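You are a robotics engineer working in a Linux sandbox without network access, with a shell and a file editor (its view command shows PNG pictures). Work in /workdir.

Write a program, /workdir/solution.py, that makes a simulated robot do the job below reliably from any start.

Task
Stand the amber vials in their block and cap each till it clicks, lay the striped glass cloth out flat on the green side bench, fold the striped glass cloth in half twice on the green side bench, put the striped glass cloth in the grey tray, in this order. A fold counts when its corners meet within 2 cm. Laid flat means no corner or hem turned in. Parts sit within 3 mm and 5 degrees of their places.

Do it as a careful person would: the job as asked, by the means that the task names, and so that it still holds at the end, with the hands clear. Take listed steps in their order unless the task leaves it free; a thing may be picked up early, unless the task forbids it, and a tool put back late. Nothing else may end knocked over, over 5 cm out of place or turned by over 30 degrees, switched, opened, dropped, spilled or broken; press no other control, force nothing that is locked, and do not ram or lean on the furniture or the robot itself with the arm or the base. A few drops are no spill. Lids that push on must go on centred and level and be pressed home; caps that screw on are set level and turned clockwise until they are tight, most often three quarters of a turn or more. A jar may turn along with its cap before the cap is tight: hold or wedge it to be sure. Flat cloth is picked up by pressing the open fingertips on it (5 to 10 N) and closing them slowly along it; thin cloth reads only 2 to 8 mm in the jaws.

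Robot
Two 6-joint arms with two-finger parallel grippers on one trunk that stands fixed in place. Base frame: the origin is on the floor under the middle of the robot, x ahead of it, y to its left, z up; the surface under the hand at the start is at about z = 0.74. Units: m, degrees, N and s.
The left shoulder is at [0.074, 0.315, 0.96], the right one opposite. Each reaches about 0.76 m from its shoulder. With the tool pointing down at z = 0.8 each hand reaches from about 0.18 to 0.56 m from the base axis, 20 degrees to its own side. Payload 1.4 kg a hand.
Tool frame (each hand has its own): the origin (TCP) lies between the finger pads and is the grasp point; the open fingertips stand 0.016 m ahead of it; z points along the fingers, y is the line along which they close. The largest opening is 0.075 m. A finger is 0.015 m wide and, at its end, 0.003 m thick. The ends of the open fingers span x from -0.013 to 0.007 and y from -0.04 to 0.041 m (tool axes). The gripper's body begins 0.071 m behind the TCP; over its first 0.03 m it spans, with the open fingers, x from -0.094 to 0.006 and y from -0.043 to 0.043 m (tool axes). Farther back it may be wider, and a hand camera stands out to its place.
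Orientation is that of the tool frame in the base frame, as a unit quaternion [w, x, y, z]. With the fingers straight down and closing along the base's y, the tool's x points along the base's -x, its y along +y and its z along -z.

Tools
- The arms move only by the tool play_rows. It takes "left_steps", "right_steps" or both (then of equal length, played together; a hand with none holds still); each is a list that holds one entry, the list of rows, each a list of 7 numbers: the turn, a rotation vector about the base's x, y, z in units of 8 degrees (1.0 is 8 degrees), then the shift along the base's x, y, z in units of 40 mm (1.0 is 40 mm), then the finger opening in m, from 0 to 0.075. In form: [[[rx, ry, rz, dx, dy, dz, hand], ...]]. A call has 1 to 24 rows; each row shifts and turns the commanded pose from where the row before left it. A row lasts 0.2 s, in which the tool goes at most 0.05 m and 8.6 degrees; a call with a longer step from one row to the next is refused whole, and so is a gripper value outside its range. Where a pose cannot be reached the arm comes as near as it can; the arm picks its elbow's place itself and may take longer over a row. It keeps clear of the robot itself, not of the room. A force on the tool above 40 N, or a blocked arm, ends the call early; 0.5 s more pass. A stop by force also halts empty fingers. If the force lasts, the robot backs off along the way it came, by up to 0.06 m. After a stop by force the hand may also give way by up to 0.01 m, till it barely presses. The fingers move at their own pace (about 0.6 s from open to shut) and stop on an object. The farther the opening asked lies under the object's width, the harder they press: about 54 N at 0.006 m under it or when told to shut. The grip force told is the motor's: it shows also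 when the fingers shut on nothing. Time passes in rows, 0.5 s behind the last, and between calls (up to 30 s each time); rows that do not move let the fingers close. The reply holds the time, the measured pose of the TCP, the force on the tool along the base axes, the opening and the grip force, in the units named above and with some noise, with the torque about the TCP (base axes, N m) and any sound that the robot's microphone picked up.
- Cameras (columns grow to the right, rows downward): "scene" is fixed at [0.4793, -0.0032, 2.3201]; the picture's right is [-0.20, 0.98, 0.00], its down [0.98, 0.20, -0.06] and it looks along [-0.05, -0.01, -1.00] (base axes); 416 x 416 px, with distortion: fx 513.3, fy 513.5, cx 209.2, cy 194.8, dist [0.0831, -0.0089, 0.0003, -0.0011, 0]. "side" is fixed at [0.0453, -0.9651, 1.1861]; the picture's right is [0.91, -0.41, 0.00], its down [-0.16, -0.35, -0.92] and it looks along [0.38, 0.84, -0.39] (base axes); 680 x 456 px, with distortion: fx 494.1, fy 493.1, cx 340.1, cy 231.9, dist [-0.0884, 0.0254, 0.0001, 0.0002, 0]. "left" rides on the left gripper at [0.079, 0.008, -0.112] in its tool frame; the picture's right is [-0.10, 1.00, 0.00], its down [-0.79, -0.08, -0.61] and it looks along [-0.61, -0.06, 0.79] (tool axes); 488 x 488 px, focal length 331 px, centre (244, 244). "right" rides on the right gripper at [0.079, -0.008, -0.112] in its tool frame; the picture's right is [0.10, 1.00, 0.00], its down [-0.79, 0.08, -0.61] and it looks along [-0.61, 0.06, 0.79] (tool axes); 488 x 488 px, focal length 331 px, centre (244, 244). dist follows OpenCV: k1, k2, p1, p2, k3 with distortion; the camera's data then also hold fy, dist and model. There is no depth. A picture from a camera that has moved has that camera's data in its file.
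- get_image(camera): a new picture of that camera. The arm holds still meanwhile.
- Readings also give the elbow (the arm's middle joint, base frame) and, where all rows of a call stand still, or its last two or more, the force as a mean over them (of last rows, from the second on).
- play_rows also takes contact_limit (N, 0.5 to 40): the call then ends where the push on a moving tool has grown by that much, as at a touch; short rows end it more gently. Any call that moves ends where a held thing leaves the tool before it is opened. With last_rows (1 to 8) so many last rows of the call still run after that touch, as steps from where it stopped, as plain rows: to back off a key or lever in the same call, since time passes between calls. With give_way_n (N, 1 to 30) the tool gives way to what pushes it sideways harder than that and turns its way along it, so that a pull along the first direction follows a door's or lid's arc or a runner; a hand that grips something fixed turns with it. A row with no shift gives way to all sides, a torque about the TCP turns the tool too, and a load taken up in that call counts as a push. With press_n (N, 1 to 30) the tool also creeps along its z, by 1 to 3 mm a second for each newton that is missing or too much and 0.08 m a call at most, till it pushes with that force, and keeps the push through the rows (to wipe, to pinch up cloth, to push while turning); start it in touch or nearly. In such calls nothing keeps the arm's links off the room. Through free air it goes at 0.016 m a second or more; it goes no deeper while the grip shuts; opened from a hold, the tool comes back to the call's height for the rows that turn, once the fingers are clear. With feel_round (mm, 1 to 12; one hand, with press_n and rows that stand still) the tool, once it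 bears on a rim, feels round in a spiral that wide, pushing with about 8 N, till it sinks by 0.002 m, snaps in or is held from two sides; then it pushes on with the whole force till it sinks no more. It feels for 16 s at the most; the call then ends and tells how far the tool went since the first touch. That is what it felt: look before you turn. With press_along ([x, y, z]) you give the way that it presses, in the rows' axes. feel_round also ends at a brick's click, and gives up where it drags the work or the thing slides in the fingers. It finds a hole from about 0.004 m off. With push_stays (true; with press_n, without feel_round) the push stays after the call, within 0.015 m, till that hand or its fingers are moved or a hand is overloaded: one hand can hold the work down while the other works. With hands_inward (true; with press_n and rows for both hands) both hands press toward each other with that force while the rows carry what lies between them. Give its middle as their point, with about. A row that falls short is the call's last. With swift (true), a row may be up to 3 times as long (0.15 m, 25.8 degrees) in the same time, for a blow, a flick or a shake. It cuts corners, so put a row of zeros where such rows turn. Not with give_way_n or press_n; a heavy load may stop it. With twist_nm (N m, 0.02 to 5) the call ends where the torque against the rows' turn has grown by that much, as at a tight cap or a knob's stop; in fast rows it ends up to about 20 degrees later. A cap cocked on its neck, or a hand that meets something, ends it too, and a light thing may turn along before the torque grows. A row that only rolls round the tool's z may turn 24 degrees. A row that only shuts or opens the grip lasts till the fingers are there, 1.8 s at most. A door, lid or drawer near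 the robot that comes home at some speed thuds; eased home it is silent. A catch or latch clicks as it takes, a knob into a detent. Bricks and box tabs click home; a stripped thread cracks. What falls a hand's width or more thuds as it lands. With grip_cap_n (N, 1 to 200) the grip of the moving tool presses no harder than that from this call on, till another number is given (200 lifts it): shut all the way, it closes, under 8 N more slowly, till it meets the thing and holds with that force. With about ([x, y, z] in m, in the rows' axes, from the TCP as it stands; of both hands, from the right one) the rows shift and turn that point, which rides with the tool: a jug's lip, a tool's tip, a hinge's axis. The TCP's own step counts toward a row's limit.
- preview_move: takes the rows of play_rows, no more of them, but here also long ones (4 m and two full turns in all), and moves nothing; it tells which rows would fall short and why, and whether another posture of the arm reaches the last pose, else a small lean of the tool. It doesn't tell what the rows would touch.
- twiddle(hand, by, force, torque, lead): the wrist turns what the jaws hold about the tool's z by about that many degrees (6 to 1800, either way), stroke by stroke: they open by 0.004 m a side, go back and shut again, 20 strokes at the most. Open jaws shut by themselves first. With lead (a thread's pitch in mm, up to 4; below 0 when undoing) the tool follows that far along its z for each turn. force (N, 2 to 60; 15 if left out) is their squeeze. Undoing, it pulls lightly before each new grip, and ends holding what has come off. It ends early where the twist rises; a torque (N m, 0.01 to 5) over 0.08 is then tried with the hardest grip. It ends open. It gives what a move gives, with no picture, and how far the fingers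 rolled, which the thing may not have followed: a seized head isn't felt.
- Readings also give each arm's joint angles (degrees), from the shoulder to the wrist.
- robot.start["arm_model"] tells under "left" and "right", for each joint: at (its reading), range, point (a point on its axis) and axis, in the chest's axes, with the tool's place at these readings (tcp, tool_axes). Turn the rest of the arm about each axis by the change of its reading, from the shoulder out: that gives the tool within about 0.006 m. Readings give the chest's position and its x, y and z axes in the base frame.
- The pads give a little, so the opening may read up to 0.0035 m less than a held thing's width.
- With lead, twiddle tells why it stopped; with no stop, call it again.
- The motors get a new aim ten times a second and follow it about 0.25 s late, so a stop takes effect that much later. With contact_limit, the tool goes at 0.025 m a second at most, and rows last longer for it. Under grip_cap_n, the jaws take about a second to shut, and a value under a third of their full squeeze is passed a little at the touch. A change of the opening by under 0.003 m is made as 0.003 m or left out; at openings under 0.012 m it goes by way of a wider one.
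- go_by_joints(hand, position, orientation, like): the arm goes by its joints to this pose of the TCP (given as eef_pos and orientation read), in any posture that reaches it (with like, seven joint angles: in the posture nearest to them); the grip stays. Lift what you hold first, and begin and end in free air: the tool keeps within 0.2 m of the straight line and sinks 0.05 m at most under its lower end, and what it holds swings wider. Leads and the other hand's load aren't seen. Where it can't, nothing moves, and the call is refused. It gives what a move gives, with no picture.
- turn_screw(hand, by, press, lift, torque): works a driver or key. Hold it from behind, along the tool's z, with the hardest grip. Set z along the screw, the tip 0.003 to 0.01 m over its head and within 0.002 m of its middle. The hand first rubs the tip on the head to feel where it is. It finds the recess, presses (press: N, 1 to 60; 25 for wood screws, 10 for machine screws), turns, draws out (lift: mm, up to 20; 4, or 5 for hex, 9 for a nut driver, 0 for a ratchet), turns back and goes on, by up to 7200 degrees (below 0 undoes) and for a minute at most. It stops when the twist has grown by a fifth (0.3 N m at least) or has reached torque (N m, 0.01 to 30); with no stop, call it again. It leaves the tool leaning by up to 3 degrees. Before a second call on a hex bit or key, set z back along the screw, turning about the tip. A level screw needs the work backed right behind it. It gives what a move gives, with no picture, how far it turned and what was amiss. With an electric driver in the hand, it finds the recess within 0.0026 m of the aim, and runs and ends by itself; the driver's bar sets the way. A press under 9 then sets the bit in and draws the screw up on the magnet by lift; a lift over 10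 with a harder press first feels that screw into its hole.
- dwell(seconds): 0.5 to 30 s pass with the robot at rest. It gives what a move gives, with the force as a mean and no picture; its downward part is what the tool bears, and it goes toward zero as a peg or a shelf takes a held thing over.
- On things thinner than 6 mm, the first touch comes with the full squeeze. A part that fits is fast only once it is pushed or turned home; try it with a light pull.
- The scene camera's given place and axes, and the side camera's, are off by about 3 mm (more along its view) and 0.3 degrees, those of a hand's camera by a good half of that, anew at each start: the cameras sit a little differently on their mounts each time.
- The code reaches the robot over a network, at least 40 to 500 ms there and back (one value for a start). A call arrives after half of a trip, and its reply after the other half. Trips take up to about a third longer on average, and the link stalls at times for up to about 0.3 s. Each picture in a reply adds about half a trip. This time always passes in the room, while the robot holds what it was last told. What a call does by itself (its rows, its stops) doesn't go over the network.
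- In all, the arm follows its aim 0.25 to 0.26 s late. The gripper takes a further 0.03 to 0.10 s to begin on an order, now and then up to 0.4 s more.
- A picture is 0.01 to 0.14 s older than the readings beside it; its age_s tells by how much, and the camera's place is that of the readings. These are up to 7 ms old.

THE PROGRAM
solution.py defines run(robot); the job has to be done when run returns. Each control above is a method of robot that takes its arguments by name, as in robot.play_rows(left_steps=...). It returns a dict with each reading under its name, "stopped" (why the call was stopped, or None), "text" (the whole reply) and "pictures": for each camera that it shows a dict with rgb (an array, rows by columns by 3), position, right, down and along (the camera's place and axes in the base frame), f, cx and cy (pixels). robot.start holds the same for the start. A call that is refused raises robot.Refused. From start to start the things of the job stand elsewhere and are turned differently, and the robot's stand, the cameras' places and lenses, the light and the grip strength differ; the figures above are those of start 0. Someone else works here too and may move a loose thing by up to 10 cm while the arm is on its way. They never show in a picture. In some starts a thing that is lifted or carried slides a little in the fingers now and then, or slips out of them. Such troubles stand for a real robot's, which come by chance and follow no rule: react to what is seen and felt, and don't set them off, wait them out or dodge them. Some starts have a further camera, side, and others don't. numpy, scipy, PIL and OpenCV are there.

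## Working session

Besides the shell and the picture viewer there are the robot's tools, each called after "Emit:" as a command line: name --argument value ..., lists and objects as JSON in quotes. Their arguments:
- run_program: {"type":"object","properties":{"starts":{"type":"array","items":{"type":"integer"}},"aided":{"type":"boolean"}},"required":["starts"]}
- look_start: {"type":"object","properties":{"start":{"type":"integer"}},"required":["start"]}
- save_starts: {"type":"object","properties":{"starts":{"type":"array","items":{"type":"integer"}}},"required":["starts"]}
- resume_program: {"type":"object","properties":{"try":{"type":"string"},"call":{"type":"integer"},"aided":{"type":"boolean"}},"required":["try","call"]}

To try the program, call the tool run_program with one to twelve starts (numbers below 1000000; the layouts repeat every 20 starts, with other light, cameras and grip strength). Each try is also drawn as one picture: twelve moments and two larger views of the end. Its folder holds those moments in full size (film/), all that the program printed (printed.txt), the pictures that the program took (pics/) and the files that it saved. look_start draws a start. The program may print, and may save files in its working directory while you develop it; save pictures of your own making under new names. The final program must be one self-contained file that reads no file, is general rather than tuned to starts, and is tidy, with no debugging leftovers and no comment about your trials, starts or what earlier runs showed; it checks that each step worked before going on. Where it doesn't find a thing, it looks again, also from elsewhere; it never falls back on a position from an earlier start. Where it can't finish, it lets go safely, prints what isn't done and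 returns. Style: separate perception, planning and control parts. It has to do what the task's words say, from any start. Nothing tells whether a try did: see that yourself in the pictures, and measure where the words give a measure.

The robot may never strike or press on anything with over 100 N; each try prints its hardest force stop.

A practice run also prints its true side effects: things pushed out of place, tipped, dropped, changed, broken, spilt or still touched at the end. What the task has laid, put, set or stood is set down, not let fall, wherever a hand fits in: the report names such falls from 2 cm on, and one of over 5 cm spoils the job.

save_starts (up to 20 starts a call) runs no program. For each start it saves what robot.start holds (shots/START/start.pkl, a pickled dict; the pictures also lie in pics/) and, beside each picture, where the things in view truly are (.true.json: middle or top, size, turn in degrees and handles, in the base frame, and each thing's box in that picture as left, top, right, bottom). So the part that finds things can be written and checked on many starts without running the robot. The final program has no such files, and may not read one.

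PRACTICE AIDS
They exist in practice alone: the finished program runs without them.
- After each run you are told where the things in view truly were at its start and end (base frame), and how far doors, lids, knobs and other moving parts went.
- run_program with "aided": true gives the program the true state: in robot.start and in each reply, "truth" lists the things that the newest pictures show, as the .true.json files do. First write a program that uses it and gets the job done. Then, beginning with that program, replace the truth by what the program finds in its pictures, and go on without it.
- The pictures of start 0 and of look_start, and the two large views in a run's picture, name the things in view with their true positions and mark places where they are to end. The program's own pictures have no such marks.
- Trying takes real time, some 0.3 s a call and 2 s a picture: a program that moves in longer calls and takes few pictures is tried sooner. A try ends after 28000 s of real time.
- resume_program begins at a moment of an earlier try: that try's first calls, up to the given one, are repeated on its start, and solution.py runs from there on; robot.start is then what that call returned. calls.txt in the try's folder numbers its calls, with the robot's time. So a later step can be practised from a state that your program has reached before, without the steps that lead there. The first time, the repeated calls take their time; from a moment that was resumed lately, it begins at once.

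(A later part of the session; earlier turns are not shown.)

```bash
cd /workdir; cat src/e_ucloth.py
```

```text
# =====================================================================================================
# The job: making room for the cloth
# =====================================================================================================


class Mover:
    """Slides the tray or the block along the bench, and back again."""

    def __init__(self, tips, mark, hand):
        self.tips, self.arms, self.model, self.hand = tips, tips.arms, tips.arms.model[hand], hand
        self.mark, self.home = mark, None
        if hand == "right":
            self.name, self.size, self.top = "tray", TRAY_SIZE, TRAY_TOP - 0.01
            self.handle, self.heading, self.width = vec(0, TRAY_SIZE[1] / 2 - 0.003, BENCH_Z + 0.012), 0.0, 0.003
        else:
            self.name, self.size, self.top = "block", BLOCK_SIZE, BLOCK_TOP
            self.handle, self.heading, self.width = vec(0, 0, BENCH_Z + 0.007), -90.0, BLOCK_SIZE[0]

    def rim(self):
        return self.mark.placed(rectangle(self.size, self.top, 0.01, 0.0)[0])

    def fits(self, view):
        view = copy.copy(view)
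        view.clear = view.clear.copy()
        if self.name == "block":
            hide_vials(view, self.mark)
        return self.mark.follow(view, (14, 8, 4, 2)) > 0.5

    def find(self):
        """Looks where it stands now."""
        mark, before = self.mark, self.mark.pose
        for turn in (0, 30, -30):
            pose = gaze(self.model, at_height(before, self.top), 0.2 + 0.8 * max(self.size), turn, 0, 130)
            if pose is None:
                continue
            self.tips.go({self.hand: pose})
            view = self.arms.picture(self.hand)
            for start in (before, None):
                mark.pose = find_box(view, self.size, self.top, np.degrees(before[2]) + np.arange(-90, 90, 5))[1] if start is None else start
                if mark.pose is not None and self.fits(view):
                    note(self.name, mark.pose, turn, start is None)
                    return
        mark.pose = before
        raise Trouble("the %s was not found" % self.name)

    def slide(self, goal):
        arms, hand, wide = self.arms, self.hand, min(self.width + 0.027, OPEN)
        share, poses = plan_slide(self.model, self.mark, self.handle, self.heading, goal)
        if poses is None:
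            raise Trouble("the %s is out of reach" % self.name)
        self.tips.go({hand: (poses[0][0] + 0.035 * UP, poses[0][1])}, wide)
        arms.settle(hand, within=0.002)
        stopped = arms.move(hand, *poses[0], speed=0.04)
        if not stopped and arms.pose(hand)[0][2] < poses[0][0][2] + 0.008:
            arms.send({hand: [(*arms.told[hand], opening) for opening in (*np.linspace(wide, self.width, 4), 0, 0)]})
            note("  rim", arms.opening(hand))
            if arms.opening(hand) > max(self.width - 0.005, 0.0005):
                arms.through([{hand: pose} for pose in poses[1:]], speed=0.06)
            arms.relax(hand)
            arms.hold({hand: wide}, rows=2)
        arms.move(hand, *moved(self.model, arms.goal[hand], 0.07 * UP), speed=0.08)
        self.mark.pose = self.mark.pose + share * (goal - self.mark.pose)

    def bring(self, goal):
        self.home = self.mark.pose if self.home is None else self.home
        for slack in (1.0, 1.0, 1.0, 1.3, 1.6, 2.0):
            if norm((self.mark.pose - goal) / (0.015, 0.012, 0.08)) < slack:
                return
            if slack < 2:
                self.slide(goal)
                self.find()
        raise Trouble("the %s could not be moved" % self.name)

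    def put_back(self):
        if self.home is not None:
            self.find()
            self.bring(self.home)


# =====================================================================================================
# The job: the cloth
# =====================================================================================================

class ClothWork:
    """Spreads the cloth, folds it twice and puts it in the tray."""

    STEPS = ("lay the cloth flat", "fold the cloth once", "fold the cloth twice", "put the cloth in the tray")
    TIME_ALLOWED, SLACK = 1800.0, (1.5, 1.5)

    def __init__(self, place):
        self.arms, self.survey, self.models = place.arms, place.survey, place.models
        self.tips = Fingertips(self.arms)
        self.tray, self.block = Mover(self.tips, self.survey.tray, "right"), Mover(self.tips, self.survey.block, "left")
        self.edge = self.survey.bench.pose[0]
        self.centre = vec(max(self.edge + 0.025, 0.28) + CLOTH_WIDTH / 2, max(self.survey.ends[0] + 0.51, 0.02), BENCH_Z)
        self.crease = vec(max(self.edge + 0.03, 0.3), 0.1, BENCH_Z)
        self.began, self.done, self.trailed = self.arms.reading["t"], dict.fromkeys(self.STEPS, False), 0
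        self.doubled = False

    def spot(self, ahead=0.0, left=0.0, height=0.0):
        """A point measured from the middle of the cloth's place."""
        return self.centre + (ahead, left, height)

    def make_room(self):
        """Slides the block and the tray out of the cloth's place."""
        tray, block, ends = self.survey.tray, self.survey.block, self.survey.ends
        self.tips.park(*HANDS)
        if self.block.home is None and self.block.rim()[:, 1].min() < 0.5:
            self.block.find()
            yaw = -np.radians(nearest_heading(self.models["left"], block.pose, -90))
            self.block.bring(vec(0.59, min(ends[1] - 0.07, 0.43), yaw))
            self.tips.park("left")
        self.tray.find()
        goal = vec(max(self.edge + 0.18, 0.44), max(self.centre[1] - 0.47, ends[0] + 0.105), 0)
        if self.tray.rim()[:, 1].max() > goal[1] + TRAY_SIZE[1] / 2 + 0.01 or norm((tray.pose - goal) / (0.05, 0.1, 0.3)) > 1:
            self.tray.bring(goal)

    def room(self):
        posts = [(x, y, 0.026, VIAL_TOP) for x, y, _ in self.survey.block.placed(hole_centres())]
        return Room(posts + [(x, y, 0.004, TRAY_TOP) for x, y, _ in self.tray.rim()], self.survey)

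    def nearer_hand(self, point):
        return min(HANDS, key=lambda hand: self.models[hand].distance(point))

    def views(self, targets, rest=1):
        """Pictures from above of {hand: point}."""
        poses = {h: gaze(self.models[h], p, 0.42, -self.models[h].radial(p), 0, 110) for h, p in targets.items()}
        poses = {hand: pose for hand, pose in poses.items() if pose is not None}
        if poses:
            self.tips.go(poses)
            self.arms.hold(dict.fromkeys(poses, OPEN), rows=rest)
        return [self.arms.picture(hand) for hand in poses]

    def look(self, hand=None):
        """Maps the cloth, looking on where its outline runs out of sight or where it is not found.

        Both hands look over the cloth's place; the left one alone over the folded cloth, the right one alone into the tray."""
        if hand is None:
            stations = [{h: self.spot(ahead, 0.17 * SIDE[h]) for h in HANDS} for ahead in (-0.11, 0.09)]
        else:
            self.tips.park(other(hand))
            middle = self.crease + 0.075 * AHEAD if hand == "left" else at_height(self.survey.tray.pose, BENCH_Z)
            stations = [{hand: middle + way * (0.14 if hand == "left" else 0.06) * LEFT} for way in (1, -1)]
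        views = self.views(stations[0], 7) + self.views(stations[1], 1 if hand is None else 3)
        elsewhere = [at_height(self.survey.tray.pose, BENCH_Z), self.spot(0, 0.45), self.spot(-0.22), self.spot(0.25)]
        for _ in range(6):
            seen = ClothMap(views, self.survey)
            if not seen.found() or self.survey.tray.covers(seen.outline, TRAY_SIZE, 0.015).sum() > 25:
                seen = ClothMap(views, self.survey, in_tray=True)
            unseen = seen.unseen_rim() if seen.found() else []
            if seen.found() and len(unseen) < 8 or not seen.found() and not elsewhere:
                break
            target = unseen[len(unseen) // 2] if seen.found() else elsewhere.pop(0)
            hand = self.nearer_hand(target)
            self.tips.park(other(hand))
            views += self.views({hand: target}, 4)
        show(seen, "look", views)
        if not seen.found():
            raise Trouble("the cloth was not found")
        quad = Quad(seen); tell_quad(quad)
        return quad

    # ----- spreading -----

    def lay(self, paths, speed=0.2):
        """Takes the hanging cloth to the start of the paths, lets it come to rest and lays it."""
        self.tips.carry({h: shifted(path[0], 0.01 * UP) for h, path in paths.items()}, speed=0.12)
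        self.arms.hold(dict.fromkeys(paths, 0.0), rows=4)
        self.tips.carry(*[dict(zip(paths, places)) for places in zip(*paths.values())][1:], speed=speed)

    def trail(self, hand, heading, low):
        """Lets the cloth hang from one hand and draws it along, slowly sinking, so that its lowest tip trails on the bench."""
        tips, path = self.tips, plan_trail(self.models[hand], SIDE[hand], heading, self.edge, low)
        tips.park(other(hand))
        lifted = vec(*at_height(tips.tip(hand), max(tips.tip(hand)[2], BENCH_Z + 0.3)), tips.angles[hand][0], 0, 0)
        tips.carry({hand: lifted}, {hand: shifted(path[0], 0.15 * unit(at_height(path[-1] - path[0], 0)) + 0.035 * UP)})
        self.lay({hand: path}, 0.16)
        return path[-1][:3], unit(at_height(path[-1] - path[0], 0))

    def find_tail(self, hand, held, way):
        """The hindmost tip of the cloth that trails from the other hand, or None."""
        target = at_height(held, BENCH_Z) - 0.26 * way
        for _ in range(3):
            views = self.views({hand: target}, 6)
            seen = ClothMap(views, self.survey); show(seen, "tail", views)
            if not seen.found():
                return None
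            tip = min(seen.tips, key=lambda tip: tip.point @ way - 0.03 * tip.is_corner())
            if norm(tip.point - target) < 0.11:
                return tip
            target = tip.point
        return None

    def take_tail(self, hand, heading, low):
        """Trails the cloth from the other hand till its lowest corner lies open, and pinches that. Tells the heading to hold it with."""
        for least_match, held_with in ((0.4, heading), (-np.inf, 0.0), (-np.inf, heading), (-np.inf, 0.0)):
            tip = self.find_tail(hand, *self.trail(other(hand), held_with, low))
            note("  tail", low, tip and (np.round(tip.point * 1e3), round(tip.match, 2)))
            if tip is not None and tip.match > least_match:
                taken_with = self.take_tip(hand, tip, tip.inward)
                if taken_with is not None:
                    return taken_with
        raise Trouble("the trailing corner was not caught")

    def take_tip(self, hand, tip, way):
        """Pinches a tip while the other hand holds on. Tells the heading that turns this way toward that hand, or None."""
        turn = wrap(-90 * SIDE[hand] - bearing(way))
        place = plan_pinch(self.models[hand], self.room(), tip.point + 0.028 * tip.inward, bearing(tip.inward), turn)[1]
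        try:
            self.tips.pinch({hand: place}, 0.045)
        except Trouble as trouble:
            note("TROUBLE tip", trouble)
            self.tips.release(hand)
            return None
        return place[3] + turn

    def take_upper_hem(self, headings):
        """From the two ends of the laid diagonal, changes one hand over to the far end of the long hem that lies on top.

        Tells the headings to hold that hem with, or None if the corner was not caught."""
        tips, holder = self.tips, ClothMap([self.arms.picture("scene")], self.survey).upper_hem_holder()
        hand, held = other(holder), at_height(tips.tip(holder), BENCH_Z)
        note("  keep", holder)
        tips.release(hand)
        for _ in range(2):
            views = self.views({hand: held + 0.42 * direction(-57 * SIDE[holder])}, 6)
            seen = ClothMap(views, self.survey); show(seen, "apex", views)
            corner = seen.end_of_upper_hem(held)
            note("  apex", corner and (np.round(corner.point * 1e3), round(corner.match, 2)))
            taken_with = None if corner is None else self.take_tip(hand, corner, corner.long)
            if taken_with is not None:
                return {hand: taken_with, holder: headings[holder] - 40 * SIDE[holder]}
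        tips.release(holder)
        return None

    def hang(self, grasp, places, wide):
        """Pinches the cloth, passes it from hand to hand by its lowest tip till two opposite corners are held, and lays it."""
        tips, (holder,) = self.tips, places
        headings, by_corner = {holder: places[holder][3] + grasp.turn(holder)}, grasp.tips[holder].match > 0.35
        tips.park(other(holder))
        tips.pinch(places, wide + 0.005)
        for passes_left in (2, 1, 0):
            headings[other(holder)] = self.take_tail(other(holder), headings[holder], 0.42 if by_corner else 0.34)
            apart = self.stretch(0.42, headings)
            if apart > 0.515 or not passes_left:
                break
            tips.carry(self.pair(self.spot(-0.03, 0, 0.5), 0.24, headings))
            tips.release(holder)
            holder, by_corner = other(holder), True
        self.lay_down(self.pair(self.spot(0.02 - CLOTH_WIDTH / 2, -0.02), apart, headings), -AHEAD, 0.31 if apart < 0.47 else 0.26)
        headings = self.take_upper_hem(headings)
        if headings is not None:
            self.lay_by_hem(headings, -1, 0.045)

    def pair(self, centre, apart, headings, tilt=0.0):
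        return {h: turned(self.models[h], centre + SIDE[h] * apart / 2 * LEFT, headings[h], tilt) for h in HANDS}

    def stretch(self, height, headings):
        """Lifts the cloth with both hands and parts them until it is taut. Tells how far apart they then are."""
        tips, centre, apart = self.tips, self.spot(-0.03, 0, height), max(self.tips.apart() - 0.025, 0.23)
        tips.carry(self.pair(centre, apart, headings))
        while tips.apart() > apart - 0.014 and apart < 0.6:
            apart += 0.025
            tips.carry(self.pair(centre, apart, headings))
        note("  taut %.3f %.3f" % (apart, tips.apart()))
        return tips.apart()

    def lay_down(self, ends, way, top, speed=0.2, lean=0.0):
        """Lays what hangs from the hands, with as long a run as the arms and the bench allow."""
        farthest = min(0.76, self.edge + BENCH_DEPTH - 0.05)
        for run in np.arange(top + 0.17, 0.1, -0.015):
            paths = {h: plan_lay(end, way, top, run, lean) for h, end in ends.items()}
            if all(0.21 < path[0][0] < farthest and reachable(self.models[h], [shifted(path[0], 0.01 * UP)] + path)
                   for h, path in paths.items()):
                break
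        note("  lay", way[0], "top %.3f run %.3f" % (top, run))
        self.lay(paths, speed)

    def spread_by(self, grasp, places, wide):
        self.tips.pinch(places, wide)
        self.lay_by_hem({h: places[h][3] + grasp.turn(h) for h in HANDS}, grasp.side, wide)

    def lay_by_hem(self, headings, side, wide):
        """Stretches the long hem that is held, and lays the cloth so that it trails beyond it (side 1) or before it (-1)."""
        tips = self.tips
        tips.carry({h: shifted(tips.place(h), 0.06 * UP + 0.008 * unit(tips.tip(other(h)) - tips.tip(h))) for h in HANDS})
        apart = self.stretch(0.36, headings)
        self.lay_down(self.pair(self.spot(side * (0.02 - CLOTH_WIDTH / 2)), apart + 0.012, headings), -side * AHEAD, 0.31)
        tips.smooth_out(HANDS, wide)
        self.trailed = side

    def smooth_corner(self, corner, outward):
        """Strokes a corner outward, as nearly along its diagonal as the hand can."""
        hand = self.nearer_hand(corner)
        self.tips.park(other(hand))
        for turn in (0, 12, -12, 25, -25):
            stroke = Stroke(self.models[hand], self.room(), corner - 0.01 * outward, direction(bearing(outward) + turn))
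            if stroke.place is not None:
                return self.tips.stroke(hand, stroke, 0.004, 7, 4, 0.016)
        raise Trouble("the corner is out of reach")

    def spread(self):
        """Works on the cloth until it lies flat, or until time is up and it at least lies open."""
        plan, self.doubled = SpreadPlan(self.models, self.doubled), False
        while True:
            quad = self.look()
            if plan.is_done(quad) or self.lateness() > 1 and quad.is_open():
                return quad
            corner = plan.stuck_corner(quad)
            if corner is not None:
                vary("iron", corner)
                self.attempt(self.smooth_corner, *quad.true_corner(corner))
                continue
            choice = plan.choose(quad, self.room())
            if choice is None or self.lateness() > 1.3:
                raise Trouble("the cloth could not be laid flat")
            (grasp, places), self.trailed = choice, 0
            vary("edge" if grasp.side else "hang", grasp)
            if self.attempt(self.spread_by if grasp.side else self.hang, grasp, places, plan.wide):
                plan.worked(grasp, self.trailed)
            else:
                plan.failed(grasp)

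    # ----- folding and putting away -----

    def fold_lengthwise(self, quad, tried):
        """Lifts the cloth by the middles of its short hems and lays it down doubled, the crease toward the robot."""
        tips, wide, middles = self.tips, 0.05, {h: quad.hem_middle(SIDE[h]) for h in HANDS}
        places = {h: bench_place(self.models[h], point + 0.02 * inward, bearing(inward)) for h, (point, inward) in middles.items()}
        note("  midline", [np.round(middles[h][0][:2] * 1e3).tolist() for h in HANDS])
        tips.pinch(places, wide)
        hang, apart = (CLOTH_WIDTH - wide) / 2, norm((places["left"] - places["right"])[:3]) + 0.004
        ends = self.pair(self.crease, apart, {h: -90 * SIDE[h] for h in HANDS}, PINCH_TILT)
        tips.carry({h: shifted(tips.place(h), (hang + 0.02) * UP) for h in HANDS}, speed=0.1)
        truth("turned", None)
        self.lay_down(ends, -AHEAD, hang + 0.008, 0.12, 22.0)
        tips.release(*HANDS)

    def fold_across(self, quad, tried):
        """Nips the right end of the doubled cloth and lays it on the left end, looking on the way where that has got to.

        A nip that holds only one layer is put down again, to be made nearer to the crease."""
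        tips, hand, ahead = self.tips, "left", 0.006 - 0.012 * tried
        (edge, inward), (hem, back) = quad.end(-1, ahead), quad.end(1, ahead)
        nip = Nip(self.models[hand], edge, inward)
        tips.pinch({hand: nip.place}, nip.WIDE, 13.0, nip.sweep)
        start = shifted(nip.place, nip.sweep)
        if self.arms.opening(hand) < 0.0033 and tried < 2:
            return tips.rub({hand: shifted(start, -0.008 * inward)}, 0.0, nip.WIDE, 5.0, -nip.sweep)
        end = vec(*(hem + (nip.DEPTH - 0.01) * back), bearing(-back) - 90, start[4], 0)
        note("  nip", np.round(edge * 1e3), np.round(hem * 1e3), np.round(start, 3), np.round(end, 3)); mark_places({0: end})
        *path, last = plan_turnover(start, end)
        tips.carry(*[{hand: place} for place in path], speed=0.11)
        self.arms.settle(hand, within=0.002)
        offset = edge_offset(self.arms.picture(hand), hem, back)
        tell("over"); note("  offset %.1f" % (offset * 1e3))
        tips.carry({hand: shifted(last, offset * back + 0.004 * AHEAD)}, speed=0.1)
        self.arms.settle(hand, within=0.002)
        truth("laid", hand); note("  at", np.round((tips.tip(hand) - end[:3]) * 1e3))
        tips.comb_out(hand, -back)

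    def brush(self, quad, tried):
        """Skims outward over the open end of the folded cloth, so that flaps that have fallen back turn over again."""
        hand = "left"
        self.tips.skim(hand, *plan_brush(*quad.end(1, 0.015)))

    def stow(self, quad, tried):
        """Brings the tray beside the folded cloth, takes the cloth by its last crease and draws it into the tray."""
        tips, hand, (edge, inward) = self.tips, "right", quad.end(-1)
        tips.park(other(hand))
        self.tray.find()
        self.tray.bring(vec(quad.centre[0], edge[1] - 0.15 - TRAY_SIZE[0] / 2, np.pi / 2))
        tips.scoop(hand, Scoop(self.models[hand], edge, inward))
        path = [{hand: place} for place in plan_stow(self.survey.tray)]
        tips.carry(*path[:2], speed=0.08)
        truth("carried", hand)
        tips.carry(*path[2:], speed=0.08)
        truth("laid", hand)
        tips.release(hand)

    def is_stowed(self, quad):
        return self.survey.tray.covers(quad.seen.outline, TRAY_SIZE, 0.0).all()

    # ----- the whole -----

    def lateness(self):
        """How much of the time allowed for the cloth has passed."""
        return (self.arms.reading["t"] - self.began) / self.TIME_ALLOWED

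    def attempt(self, step, *arguments):
        """Does a step, and lets go safely if it does not work. Tells whether it did."""
        try:
            step(*arguments)
        except Trouble as trouble:
            note("TROUBLE", trouble)
            self.let_go()
            return False
        return True

    def repeat(self, step, quad, as_before):
        """Does a step and looks at the result, again as long as the cloth lies as before."""
        for tried in range(3):
            vary(step.__name__, None)
            self.attempt(step, quad, tried)
            quad = self.look("right" if step == self.stow else "left")
            if not as_before(quad):
                break
        return quad

    def is_good(self, quad, times):
        """Whether a fold is good enough to go on with; once time is up, any is."""
        note("  mismatch %.2f" % quad.mismatch(times))
        return quad.is_folded(times) and (quad.mismatch(times) < self.SLACK[times - 1] or self.lateness() > 1)

    def work_through(self):
        """One go at all the steps. It ends at the first that did not come out well."""
        done = self.done = dict.fromkeys(self.STEPS, False)
        self.make_room()
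        quad = self.spread()
        done[self.STEPS[0]] = quad.is_flat(0.55)
        self.doubled = True
        quad = self.repeat(self.fold_lengthwise, quad, lambda quad: quad.is_flat(0.55))
        if not self.is_good(quad, 1):
            return
        done[self.STEPS[1]] = quad.mismatch(1) < 1.5
        quad = self.repeat(self.fold_across, quad, lambda quad: quad.is_folded(1) and quad.mismatch(1) < 2.5)
        if quad.is_folded(2):
            note("  mismatch %.2f" % quad.mismatch(2))
            quad = self.repeat(self.brush, quad, lambda quad: False)
        if not self.is_good(quad, 2):
            return
        quad = self.repeat(self.stow, quad, lambda quad: quad.is_folded(2) and not self.is_stowed(quad))
        done[self.STEPS[2]] = quad.mismatch(2) < 1.5
        done[self.STEPS[3]] = self.is_stowed(quad) and self.is_good(quad, 2)

    def run(self):
        for _ in range(12):
            self.attempt(self.work_through)
            if self.done[self.STEPS[3]] or self.lateness() > 1.15:
                break
        for mover in (self.tray, self.block):
            self.done["put the %s back" % mover.name] = any(self.attempt(self.put_back, mover) for _ in range(2))

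    def put_back(self, mover):
        self.tips.park(*HANDS)
        mover.put_back()

    def let_go(self):
        """After a step that did not work: lays down what is held, and frees the hands."""
        arms, tips = self.arms, self.tips
        holders, shut = [hand for hand in HANDS if tips.holds(hand)], [hand for hand in HANDS if arms.jaws[hand] == 0]
        if tips.apart() < 0.26:
            tips.part()
        try:
            if holders and max(tips.tip(hand)[2] for hand in holders) < BENCH_Z + 0.05:
                tips.smooth_out(shut, 0.05)
            elif len(holders) == 1:
                end, way = self.trail(holders[0], -90 * SIDE[holders[0]], 0.34)
                tips.carry({holders[0]: vec(*at_height(end, BENCH_Z + 0.012), *tips.angles[holders[0]])})
            elif holders:
                pairs = [self.pair(self.spot(ahead, 0, height), max(tips.apart() - 0.02, 0.24), dict.fromkeys(HANDS, 0.0))
                         for ahead, height in ((-0.07, 0.35), (0.1, 0.015))]
                tips.carry(*pairs)
        except Trouble as trouble:
            note("TROUBLE in let_go", trouble)
        low = [hand for hand in HANDS if arms.jaws[hand] == 0]
        if low:
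            tips.release(*low)
```

```bash
cd /workdir; cat src/c_uplan.py
```

```text
# =====================================================================================================
# Planning: holding cloth. A place is (x, y, z, heading, tilt, roll) of a hand's fingertips.
# =====================================================================================================

TIP = vec(0.003, 0.0, 0.016)
AHEAD, LEFT = vec(1, 0, 0), vec(0, 1, 0)
SIDE = {"left": 1.0, "right": -1.0}
MOST_TWIST, PINCH_TILT, CLEAN_CORNER = 108.0, 18.0, 0.77


def other(hand):
    return HANDS[1 - HANDS.index(hand)]


def shifted(place, by):
    return place + np.r_[by, 0, 0, 0]


def least_angle(model, tips, axes_at, least, most):
    """The angle nearest to zero at which the arm reaches all these tips with these axes, or None."""
    def reached(angle):
        R = axes_at(angle)
        return all(model.margin(tip - R @ TIP, R) > 4 for tip in tips)

    good = next((angle for angle in sorted(range(least, most + 1, 5), key=abs) if reached(angle)), None)
    if good:
        bad = good - 5 * np.sign(good)
        for _ in range(4):
            good, bad = ((good + bad) / 2, bad) if reached((good + bad) / 2) else (good, (good + bad) / 2)
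    return good


def bench_place(model, point, heading, tilt=PINCH_TILT, roll=0.0):
    """The place on this point with a tilt as near to the wished one as the arm reaches, or None."""
    tips = [at_height(point + out * direction(model.radial(point)), BENCH_Z + up) for out, up in ((0.012, 0.02), (-0.015, -0.004))]
    extra = least_angle(model, tips, lambda angle: tool_axes(heading, tilt + angle, roll), -45, int(50 - tilt))
    return None if extra is None else vec(*point[:3], heading, tilt + extra, roll)


def nearest_heading(model, point, heading):
    """The heading or its opposite, whichever twists the wrist less."""
    return model.radial(point) + wrap(2 * (heading - model.radial(point))) / 2


def leaning(model, tip, axes):
    """The pose with the fingertips here and these axes, but leaning away from the arm's base as far as it must."""
    axis = np.cross(direction(model.radial(tip)), UP)

    def axes_at(angle):
        return rot(np.radians(angle) * axis) @ axes

    angle = least_angle(model, [tip], axes_at, -40, 45 if tip[2] < BENCH_Z + 0.04 else 100)
    return None if angle is None else (tip - axes_at(angle) @ TIP, axes_at(angle))


def carry_pose(model, place):
    return leaning(model, place[:3], tool_axes(*place[3:]))


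def moved(model, pose, by):
    """The pose shifted by so much, leaning if it must."""
    p, R = pose
    return leaning(model, p + R @ TIP + by, R) or (p + by, R)


def turned(model, point, heading, tilt=0.0):
    """The place at this point whose heading is as near to the given one as the wrist allows."""
    radial = model.radial(point)
    return vec(*point, radial + np.clip(heading - radial, -MOST_TWIST, MOST_TWIST), tilt, 0)


def reachable(model, places):
    return all(carry_pose(model, place) is not None for a, b in zip(places, places[1:]) for place in np.linspace(a, b, 4))


def plan_carry(model, start, stops, counts):
    """Poses from the start pose through the places, with so many rows from each to the next; None if out of reach."""
    places = np.vstack([np.linspace(a, b, count + 1)[1:] for a, b, count in zip(stops, stops[1:], counts)])
    poses = [carry_pose(model, place) for place in np.vstack([stops[0], places])]
    if any(pose is None for pose in poses):
        return None
    first = rotvec(start[1] @ poses[0][1].T)
    fade = min(1 + np.degrees(norm(first)) / 5, len(places))
    axes = [rot(first * max(1 - row / fade, 0)) @ R for row, (_, R) in enumerate(poses)][1:]
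    return [(place[:3] - R @ TIP, R) for place, R in zip(places, axes)]


def plan_pinch(model, room, point, wish, turn=0.0):
    """(cost, place) for a pinch at the point that closes about across the wished heading and is then turned by so much."""
    cloud, best = hand_cloud(model, 0.06), (np.inf, None)
    for change, flip in ((change, flip) for change in sorted(range(-90, 91, 15), key=abs) for flip in (0, 180)):
        twist = wrap(wish + change + flip - model.radial(point))
        cost = (change / 30) ** 2 + abs(twist) / 300 + max(abs(twist) - 100, abs(twist + turn) - 100, 0) / 20
        place = bench_place(model, point, model.radial(point) + twist) if cost < best[0] else None
        if place is not None and point[0] - 0.022 * abs(direction(place[3])[1]) > room.wall - BENCH_DEPTH + 0.003:
            gap = room.clearance(point + (cloud - TIP) @ tool_axes(*place[3:]).T)
            cost += abs(place[4] - PINCH_TILT) / 25 + (place[4] < 10) + (3 * max(1 - gap / 0.01, 0)) ** 2
            best = (cost, place) if cost < best[0] else best
    return best


class Nip:
    """A grip on both layers at an edge: one fingertip pins them, and the other sweeps the edge up against it."""

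    WIDE, DEPTH = 0.048, 0.038

    def __init__(self, model, edge, inward):
        heading, self.sweep = bearing(inward) - 90, (self.WIDE / 2 + 0.005) * inward
        middle, roll = edge + (self.DEPTH - self.WIDE / 2) * inward + 0.001 * UP, np.degrees(0.0025 / self.WIDE)
        places = [bench_place(model, point, heading, roll=roll) for point in (middle, middle + self.sweep)]
        self.place = None if any(place is None for place in places) else vec(*middle, *max(places, key=lambda place: place[4])[3:])


class Stroke:
    """Smooths a corner: one fingertip skims outward over it and comes down near its end, the other follows."""

    WIDE, RUN_UP = 0.03, 0.04

    def __init__(self, model, room, end, way):
        self.way, self.place, least = way, None, 12.0
        last, cloud = end - (self.WIDE / 2 + 0.0015) * way, hand_cloud(model, self.WIDE)
        for heading in (model.radial(last) + wrap(bearing(way) + turn - model.radial(last)) for turn in (90, -90)):
            places = [bench_place(model, point, heading, 8.0) for point in (last, last - self.RUN_UP * way)]
            if all(place is not None for place in places):
                tilt = max((place[4] for place in places), key=lambda tilt: abs(tilt - 8.0))
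                gap = room.clearance(last + (cloud - TIP) @ tool_axes(heading, tilt).T)
                cost = abs(tilt - 8.0) / 10 + abs(heading - model.radial(last)) / 100 + (4 * max(1 - gap / 0.01, 0)) ** 2
                if cost < least:
                    self.place, least = vec(*last, heading, tilt, 0), cost


class Scoop:
    """A flat grip on a crease: the hand lies on its side, and the lower fingertip goes under the crease's bulge."""

    WIDE, RUN_UP, ROLL, UNDER = 0.045, 0.028, 58.0, 0.016

    def __init__(self, model, edge, inward):
        heading, self.inward = bearing(inward) - 90, inward
        self.half = (self.WIDE / 2 + 0.003) * tool_axes(heading, 0, self.ROLL)[:, 1]
        self.place = bench_place(model, edge + self.UNDER * inward + self.half, heading, 0.0, self.ROLL)


def plan_slide(model, mark, handle, heading, goal):
    """(share, poses) for sliding a landmark by this point of it toward the goal: all the way if one grip reaches, else half."""
    for share in (1.0, 0.5):
        steps = np.linspace(mark.pose, mark.pose + share * (goal - mark.pose), 9)
        turn = nearest_heading(model, steps[4], heading + np.degrees(steps[4, 2])) - np.degrees(steps[4, 2])
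        for tilt in sorted(range(-15, 46, 5), key=abs):
            poses = [exact_pose(vec(*mark.placed(handle, (*step, 0)), np.degrees(step[2]) + turn, tilt, 0)) for step in steps]
            if min(model.margin(p + z * UP, R) for p, R in poses for z in (0, 0.07)) > 3:
                return share, poses
    return 0.0, None


def plan_turnover(start, end):
    """Places for carrying an end of the cloth over onto the other end, the fingers coming to point back at the crease."""
    return [start + share * (end - start) + (0, 0, height, 0, 0, -roll) for share, height, roll in
            ((0.25, 0.076, 25), (0.5, 0.12, 60), (0.72, 0.1, 85), (0.92, 0.045, 62), (1, 0.011, 55))]


def plan_brush(edge, inward):
    """The first and the last place for skimming over an end of the cloth, the fingers side by side and their tips leading."""
    return [vec(*at_height(edge + depth * inward, BENCH_Z + 0.013), bearing(inward), -10, 0) for depth in (0.085, -0.02)]


def plan_trail(model, side, heading, edge, low):
    """Places for drawing hanging cloth to the hand's own side, on a gentle slope down to this height and then a little lower."""
    end = vec(max(edge + 0.3, 0.53), 0.31 * side, BENCH_Z)
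    for back in np.arange(0.22, -0.1, -0.02):
        way = end - vec(max(edge + 0.06, 0.3), -back * side, BENCH_Z)
        path = [turned(model, end - rest * unit(way) + height * UP, heading) for rest, height in
                ((norm(way), 0.585), (norm(way) - 0.04, 0.585), (0.08, low), (0, low - 0.1))]
        if reachable(model, [shifted(path[0], 0.02 * UP)] + path):
            break
    return path


def plan_stow(tray):
    """Places for drawing the folded cloth by its crease over the tray's rim and along its floor."""
    return [vec(*tray.placed((along, -0.004, BENCH_Z + height)), np.degrees(tray.pose[2]) - 90, 0, roll) for along, height, roll in
            ((0.24, 0.08, 42), (0.1, 0.08, 42), (-0.06, 0.04, 32), (-0.11, 0.018, 25))]


def plan_lay(end, way, top, run, lean=0.0):
    """Places for laying what hangs from this height, as the fingertips go so far along the way to the end.

    The path is shallowest where the cloth touches down, so that its hem trails and does not curl under."""
    roll = lean * np.sign(np.cross(way, direction(end[3]))[2])
    return [shifted(end, height * UP - back * way) + (0, 0, 0, 0, 0, share * roll) for back, height, share in
            ((run, top, 0), (0.55 * run + 0.014, 0.64 * top + 0.01, 0), (0.03, 0.027, 0.9), (0, 0.008 + 0.0002 * lean, 1))]


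def exact_pose(place):
    R = tool_axes(*place[3:])
    return place[:3] - R @ TIP, R


def arm_gap(models, places):
    """The least distance between the two arms with the fingertips at these places or close over them."""
    gaps = []
    for height in (0.0, 0.06):
        left, right = (models[h].balls(*exact_pose(shifted(places[h], height * UP))) for h in HANDS)
        gaps.append((np.linalg.norm(left[:, None, :3] - right[:, :3], axis=2) - left[:, 3:] - right[:, 3]).min())
    return min(gaps)


# =====================================================================================================
# Planning: where to take the cloth next in order to spread it
# =====================================================================================================

class Grasp:
    """Tips of the cloth to be pinched, {hand: tip}. For a long edge, side is 1 if the cloth lies beyond it, else -1."""

    def __init__(self, merit, tips, side=0):
        self.merit, self.tips, self.side = merit, tips, side

    def turn(self, hand):
        """How far the hand must turn, after the pinch, for the cloth to hang untwisted toward the other hand."""
        tip = self.tips[hand]
        across = self.tips[other(hand)].point - tip.point if self.side else tip.inward
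        return wrap(-90 * SIDE[hand] - bearing(tip.long if self.side and tip.is_corner() and tip.long @ across > 0 else across))


def tip_pairs(seen):
    return [dict(left=a, right=b) for a in seen.tips for b in seen.tips if a.point[1] - b.point[1] > 0.2]


def edge_grasps(seen):
    """The long edges that show: by two like corners, or by a corner and the tip toward which its hem runs."""
    for tips in tip_pairs(seen):
        corner, end = sorted(tips.values(), key=lambda tip: -tip.match)
        way, length = unit(end.point - corner.point), norm(end.point - corner.point)
        if not corner.is_corner() or not 0.28 < length < 0.505:
            continue
        across = np.cross(unit(tips["left"].point - tips["right"].point), UP)
        side = np.sign((corner.short - corner.long * (corner.short @ way)) @ across)
        hem = max(seen.shows_hem(corner.point, end.point, side * across),
                  seen.shows_hem(corner.point, corner.point + 0.33 * corner.long, corner.short) - 0.2)
        askew = np.degrees(np.arccos(np.clip(corner.long @ way, -1, 1)))
        if end.is_corner() and end.red_hem == corner.red_hem and end.long @ way < 0 and askew < 60 and hem > 0.1:
            yield Grasp(0.4 + corner.match + 3 * end.match + hem / 2 - 5 * min(abs(length - CLOTH_LENGTH), 0.05), tips, side)
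        elif end.match < 0.8 and askew < 25 and hem > 0.4 and length > 0.34:
            yield Grasp(corner.match + hem - 5 * abs(length - CLOTH_LENGTH) - askew / 50, tips, side)


def single_grasps(seen, models):
    """Single tips: corners first, then those that stick out far."""
    middle = seen.cells.mean(axis=0)
    return [Grasp(3 * norm(tip.point - middle) + 2 * max(tip.match, 0), {hand: tip})
            for tip in seen.tips for hand in [min(HANDS, key=lambda hand: models[hand].distance(tip.point))]]


def unfolding_grasps(quad):
    """For a cloth that lies folded, places on its top layer: near the free corners after one fold, else in the middle."""
    seen = quad.seen
    if not quad.is_folded(1):
        return [Grasp(0, {hand: Spot(seen.cells.mean(axis=0), SIDE[hand] * -LEFT)}) for hand in HANDS]
    ways = {hand: unit(-quad.ahead - SIDE[hand] * quad.left) for hand in HANDS}
    return [Grasp(0, {h: Spot(corner + 0.033 * ways[h], ways[h]) for h, corner in zip(HANDS, quad.corners[[3, 2]])}, -1)]


def handy_grasps(seen, models):
    """Any places along the outline, the better the nearer they are to the middle of a hand's reach."""
    tips = [Tip(seen, number) for number in range(0, len(seen.outline), 30)]
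    return [Grasp(-10 * norm(tip.point - models[hand].middle), {hand: tip}) for tip in tips for hand in HANDS]


class SpreadPlan:
    """Chooses the grasps that take the cloth from a heap to a diagonal, to a long edge, and by its edges till it lies flat."""

    def __init__(self, models, folded):
        self.models, self.folded, self.shunned = models, folded, []
        self.widest, self.stale, self.misses, self.steps = 0.0, 0, 0, 0
        self.open_looks, self.free, self.flawed, self.wide = 0, np.zeros(4), np.zeros(4), None

    def is_done(self, quad):
        """Whether the cloth lies flat. The longer it has been worked on, the less sharply its corners need show."""
        self.open_looks += quad.is_open()
        self.flawed = np.where(self.free, 1.5, self.flawed) * (quad.matches < CLEAN_CORNER) * quad.is_open()
        self.free = np.zeros(4)
        return quad.is_flat(np.interp(self.open_looks, (2, 7), (CLEAN_CORNER, 0.55)))

    def stuck_corner(self, quad):
        """The number of a corner that stays turned in although it has hung free, or None."""
        number = int(np.argmin(np.where(self.flawed >= 1, quad.matches, 2)))
        if self.flawed[number] < 1 or np.sort(quad.matches)[2] < 0.55:
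            return None
        self.flawed[number] -= 0.5 + (self.flawed[number] < 1.2)
        return number

    def best_of(self, grasps, room):
        """(grasp, {hand: place}) for the best of the grasps that the hands can make, or None."""
        def worth(grasp):
            return grasp.merit - sum(norm(tip.point - point) < 0.025 for tip in grasp.tips.values() for point in self.shunned) / 2

        best = (-np.inf, None)
        for grasp in sorted(grasps, key=worth, reverse=True)[:8]:
            if worth(grasp) > best[0]:
                plans = {hand: plan_pinch(self.models[hand], room, tip.point + 0.62 * self.wide * tip.inward, bearing(tip.inward),
                                          grasp.turn(hand)) for hand, tip in grasp.tips.items()}
                places, cost = {hand: plan[1] for hand, plan in plans.items()}, sum(plan[0] for plan in plans.values())
                if cost < 25 and (len(places) == 1 or arm_gap(self.models, places) > 0.012) and worth(grasp) - cost / 15 > best[0]:
                    best = (worth(grasp) - cost / 15, (grasp, places))
        return best[1]

    def choose(self, quad, room):
        """(grasp, {hand: place}) for the next step, or None. Sets how wide the fingers are to open."""
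        seen, folded = quad.seen, self.folded and self.steps == self.misses < 2 and quad.seen.area < 0.65
        self.widest, self.stale = max(self.widest, seen.area), 0 if seen.area > self.widest + 0.04 else self.stale + 1
        self.steps, self.wide = self.steps + 1, 0.036 + 0.006 * self.misses
        choice = self.best_of(unfolding_grasps(quad), room) if folded else None
        if choice is not None:
            return choice
        self.wide = 0.045 + 0.012 * (self.misses % 3)
        edges = [grasp for grasp in edge_grasps(seen) if self.stale < (9 if seen.area > 0.88 else 3 if grasp.merit > 2 else 2)]
        for grasps in (edges, single_grasps(seen, self.models), handy_grasps(seen, self.models)):
            choice = choice or self.best_of(grasps, room)
        return choice

    def worked(self, grasp, trailed):
        self.widest, self.misses, self.shunned, self.free = self.widest * abs(grasp.side), 0, [], vec(-1, -1, 1, 1) * trailed > 0

    def failed(self, grasp):
        self.misses, self.shunned = self.misses + 1, self.shunned + [tip.point for tip in grasp.tips.values()]
```

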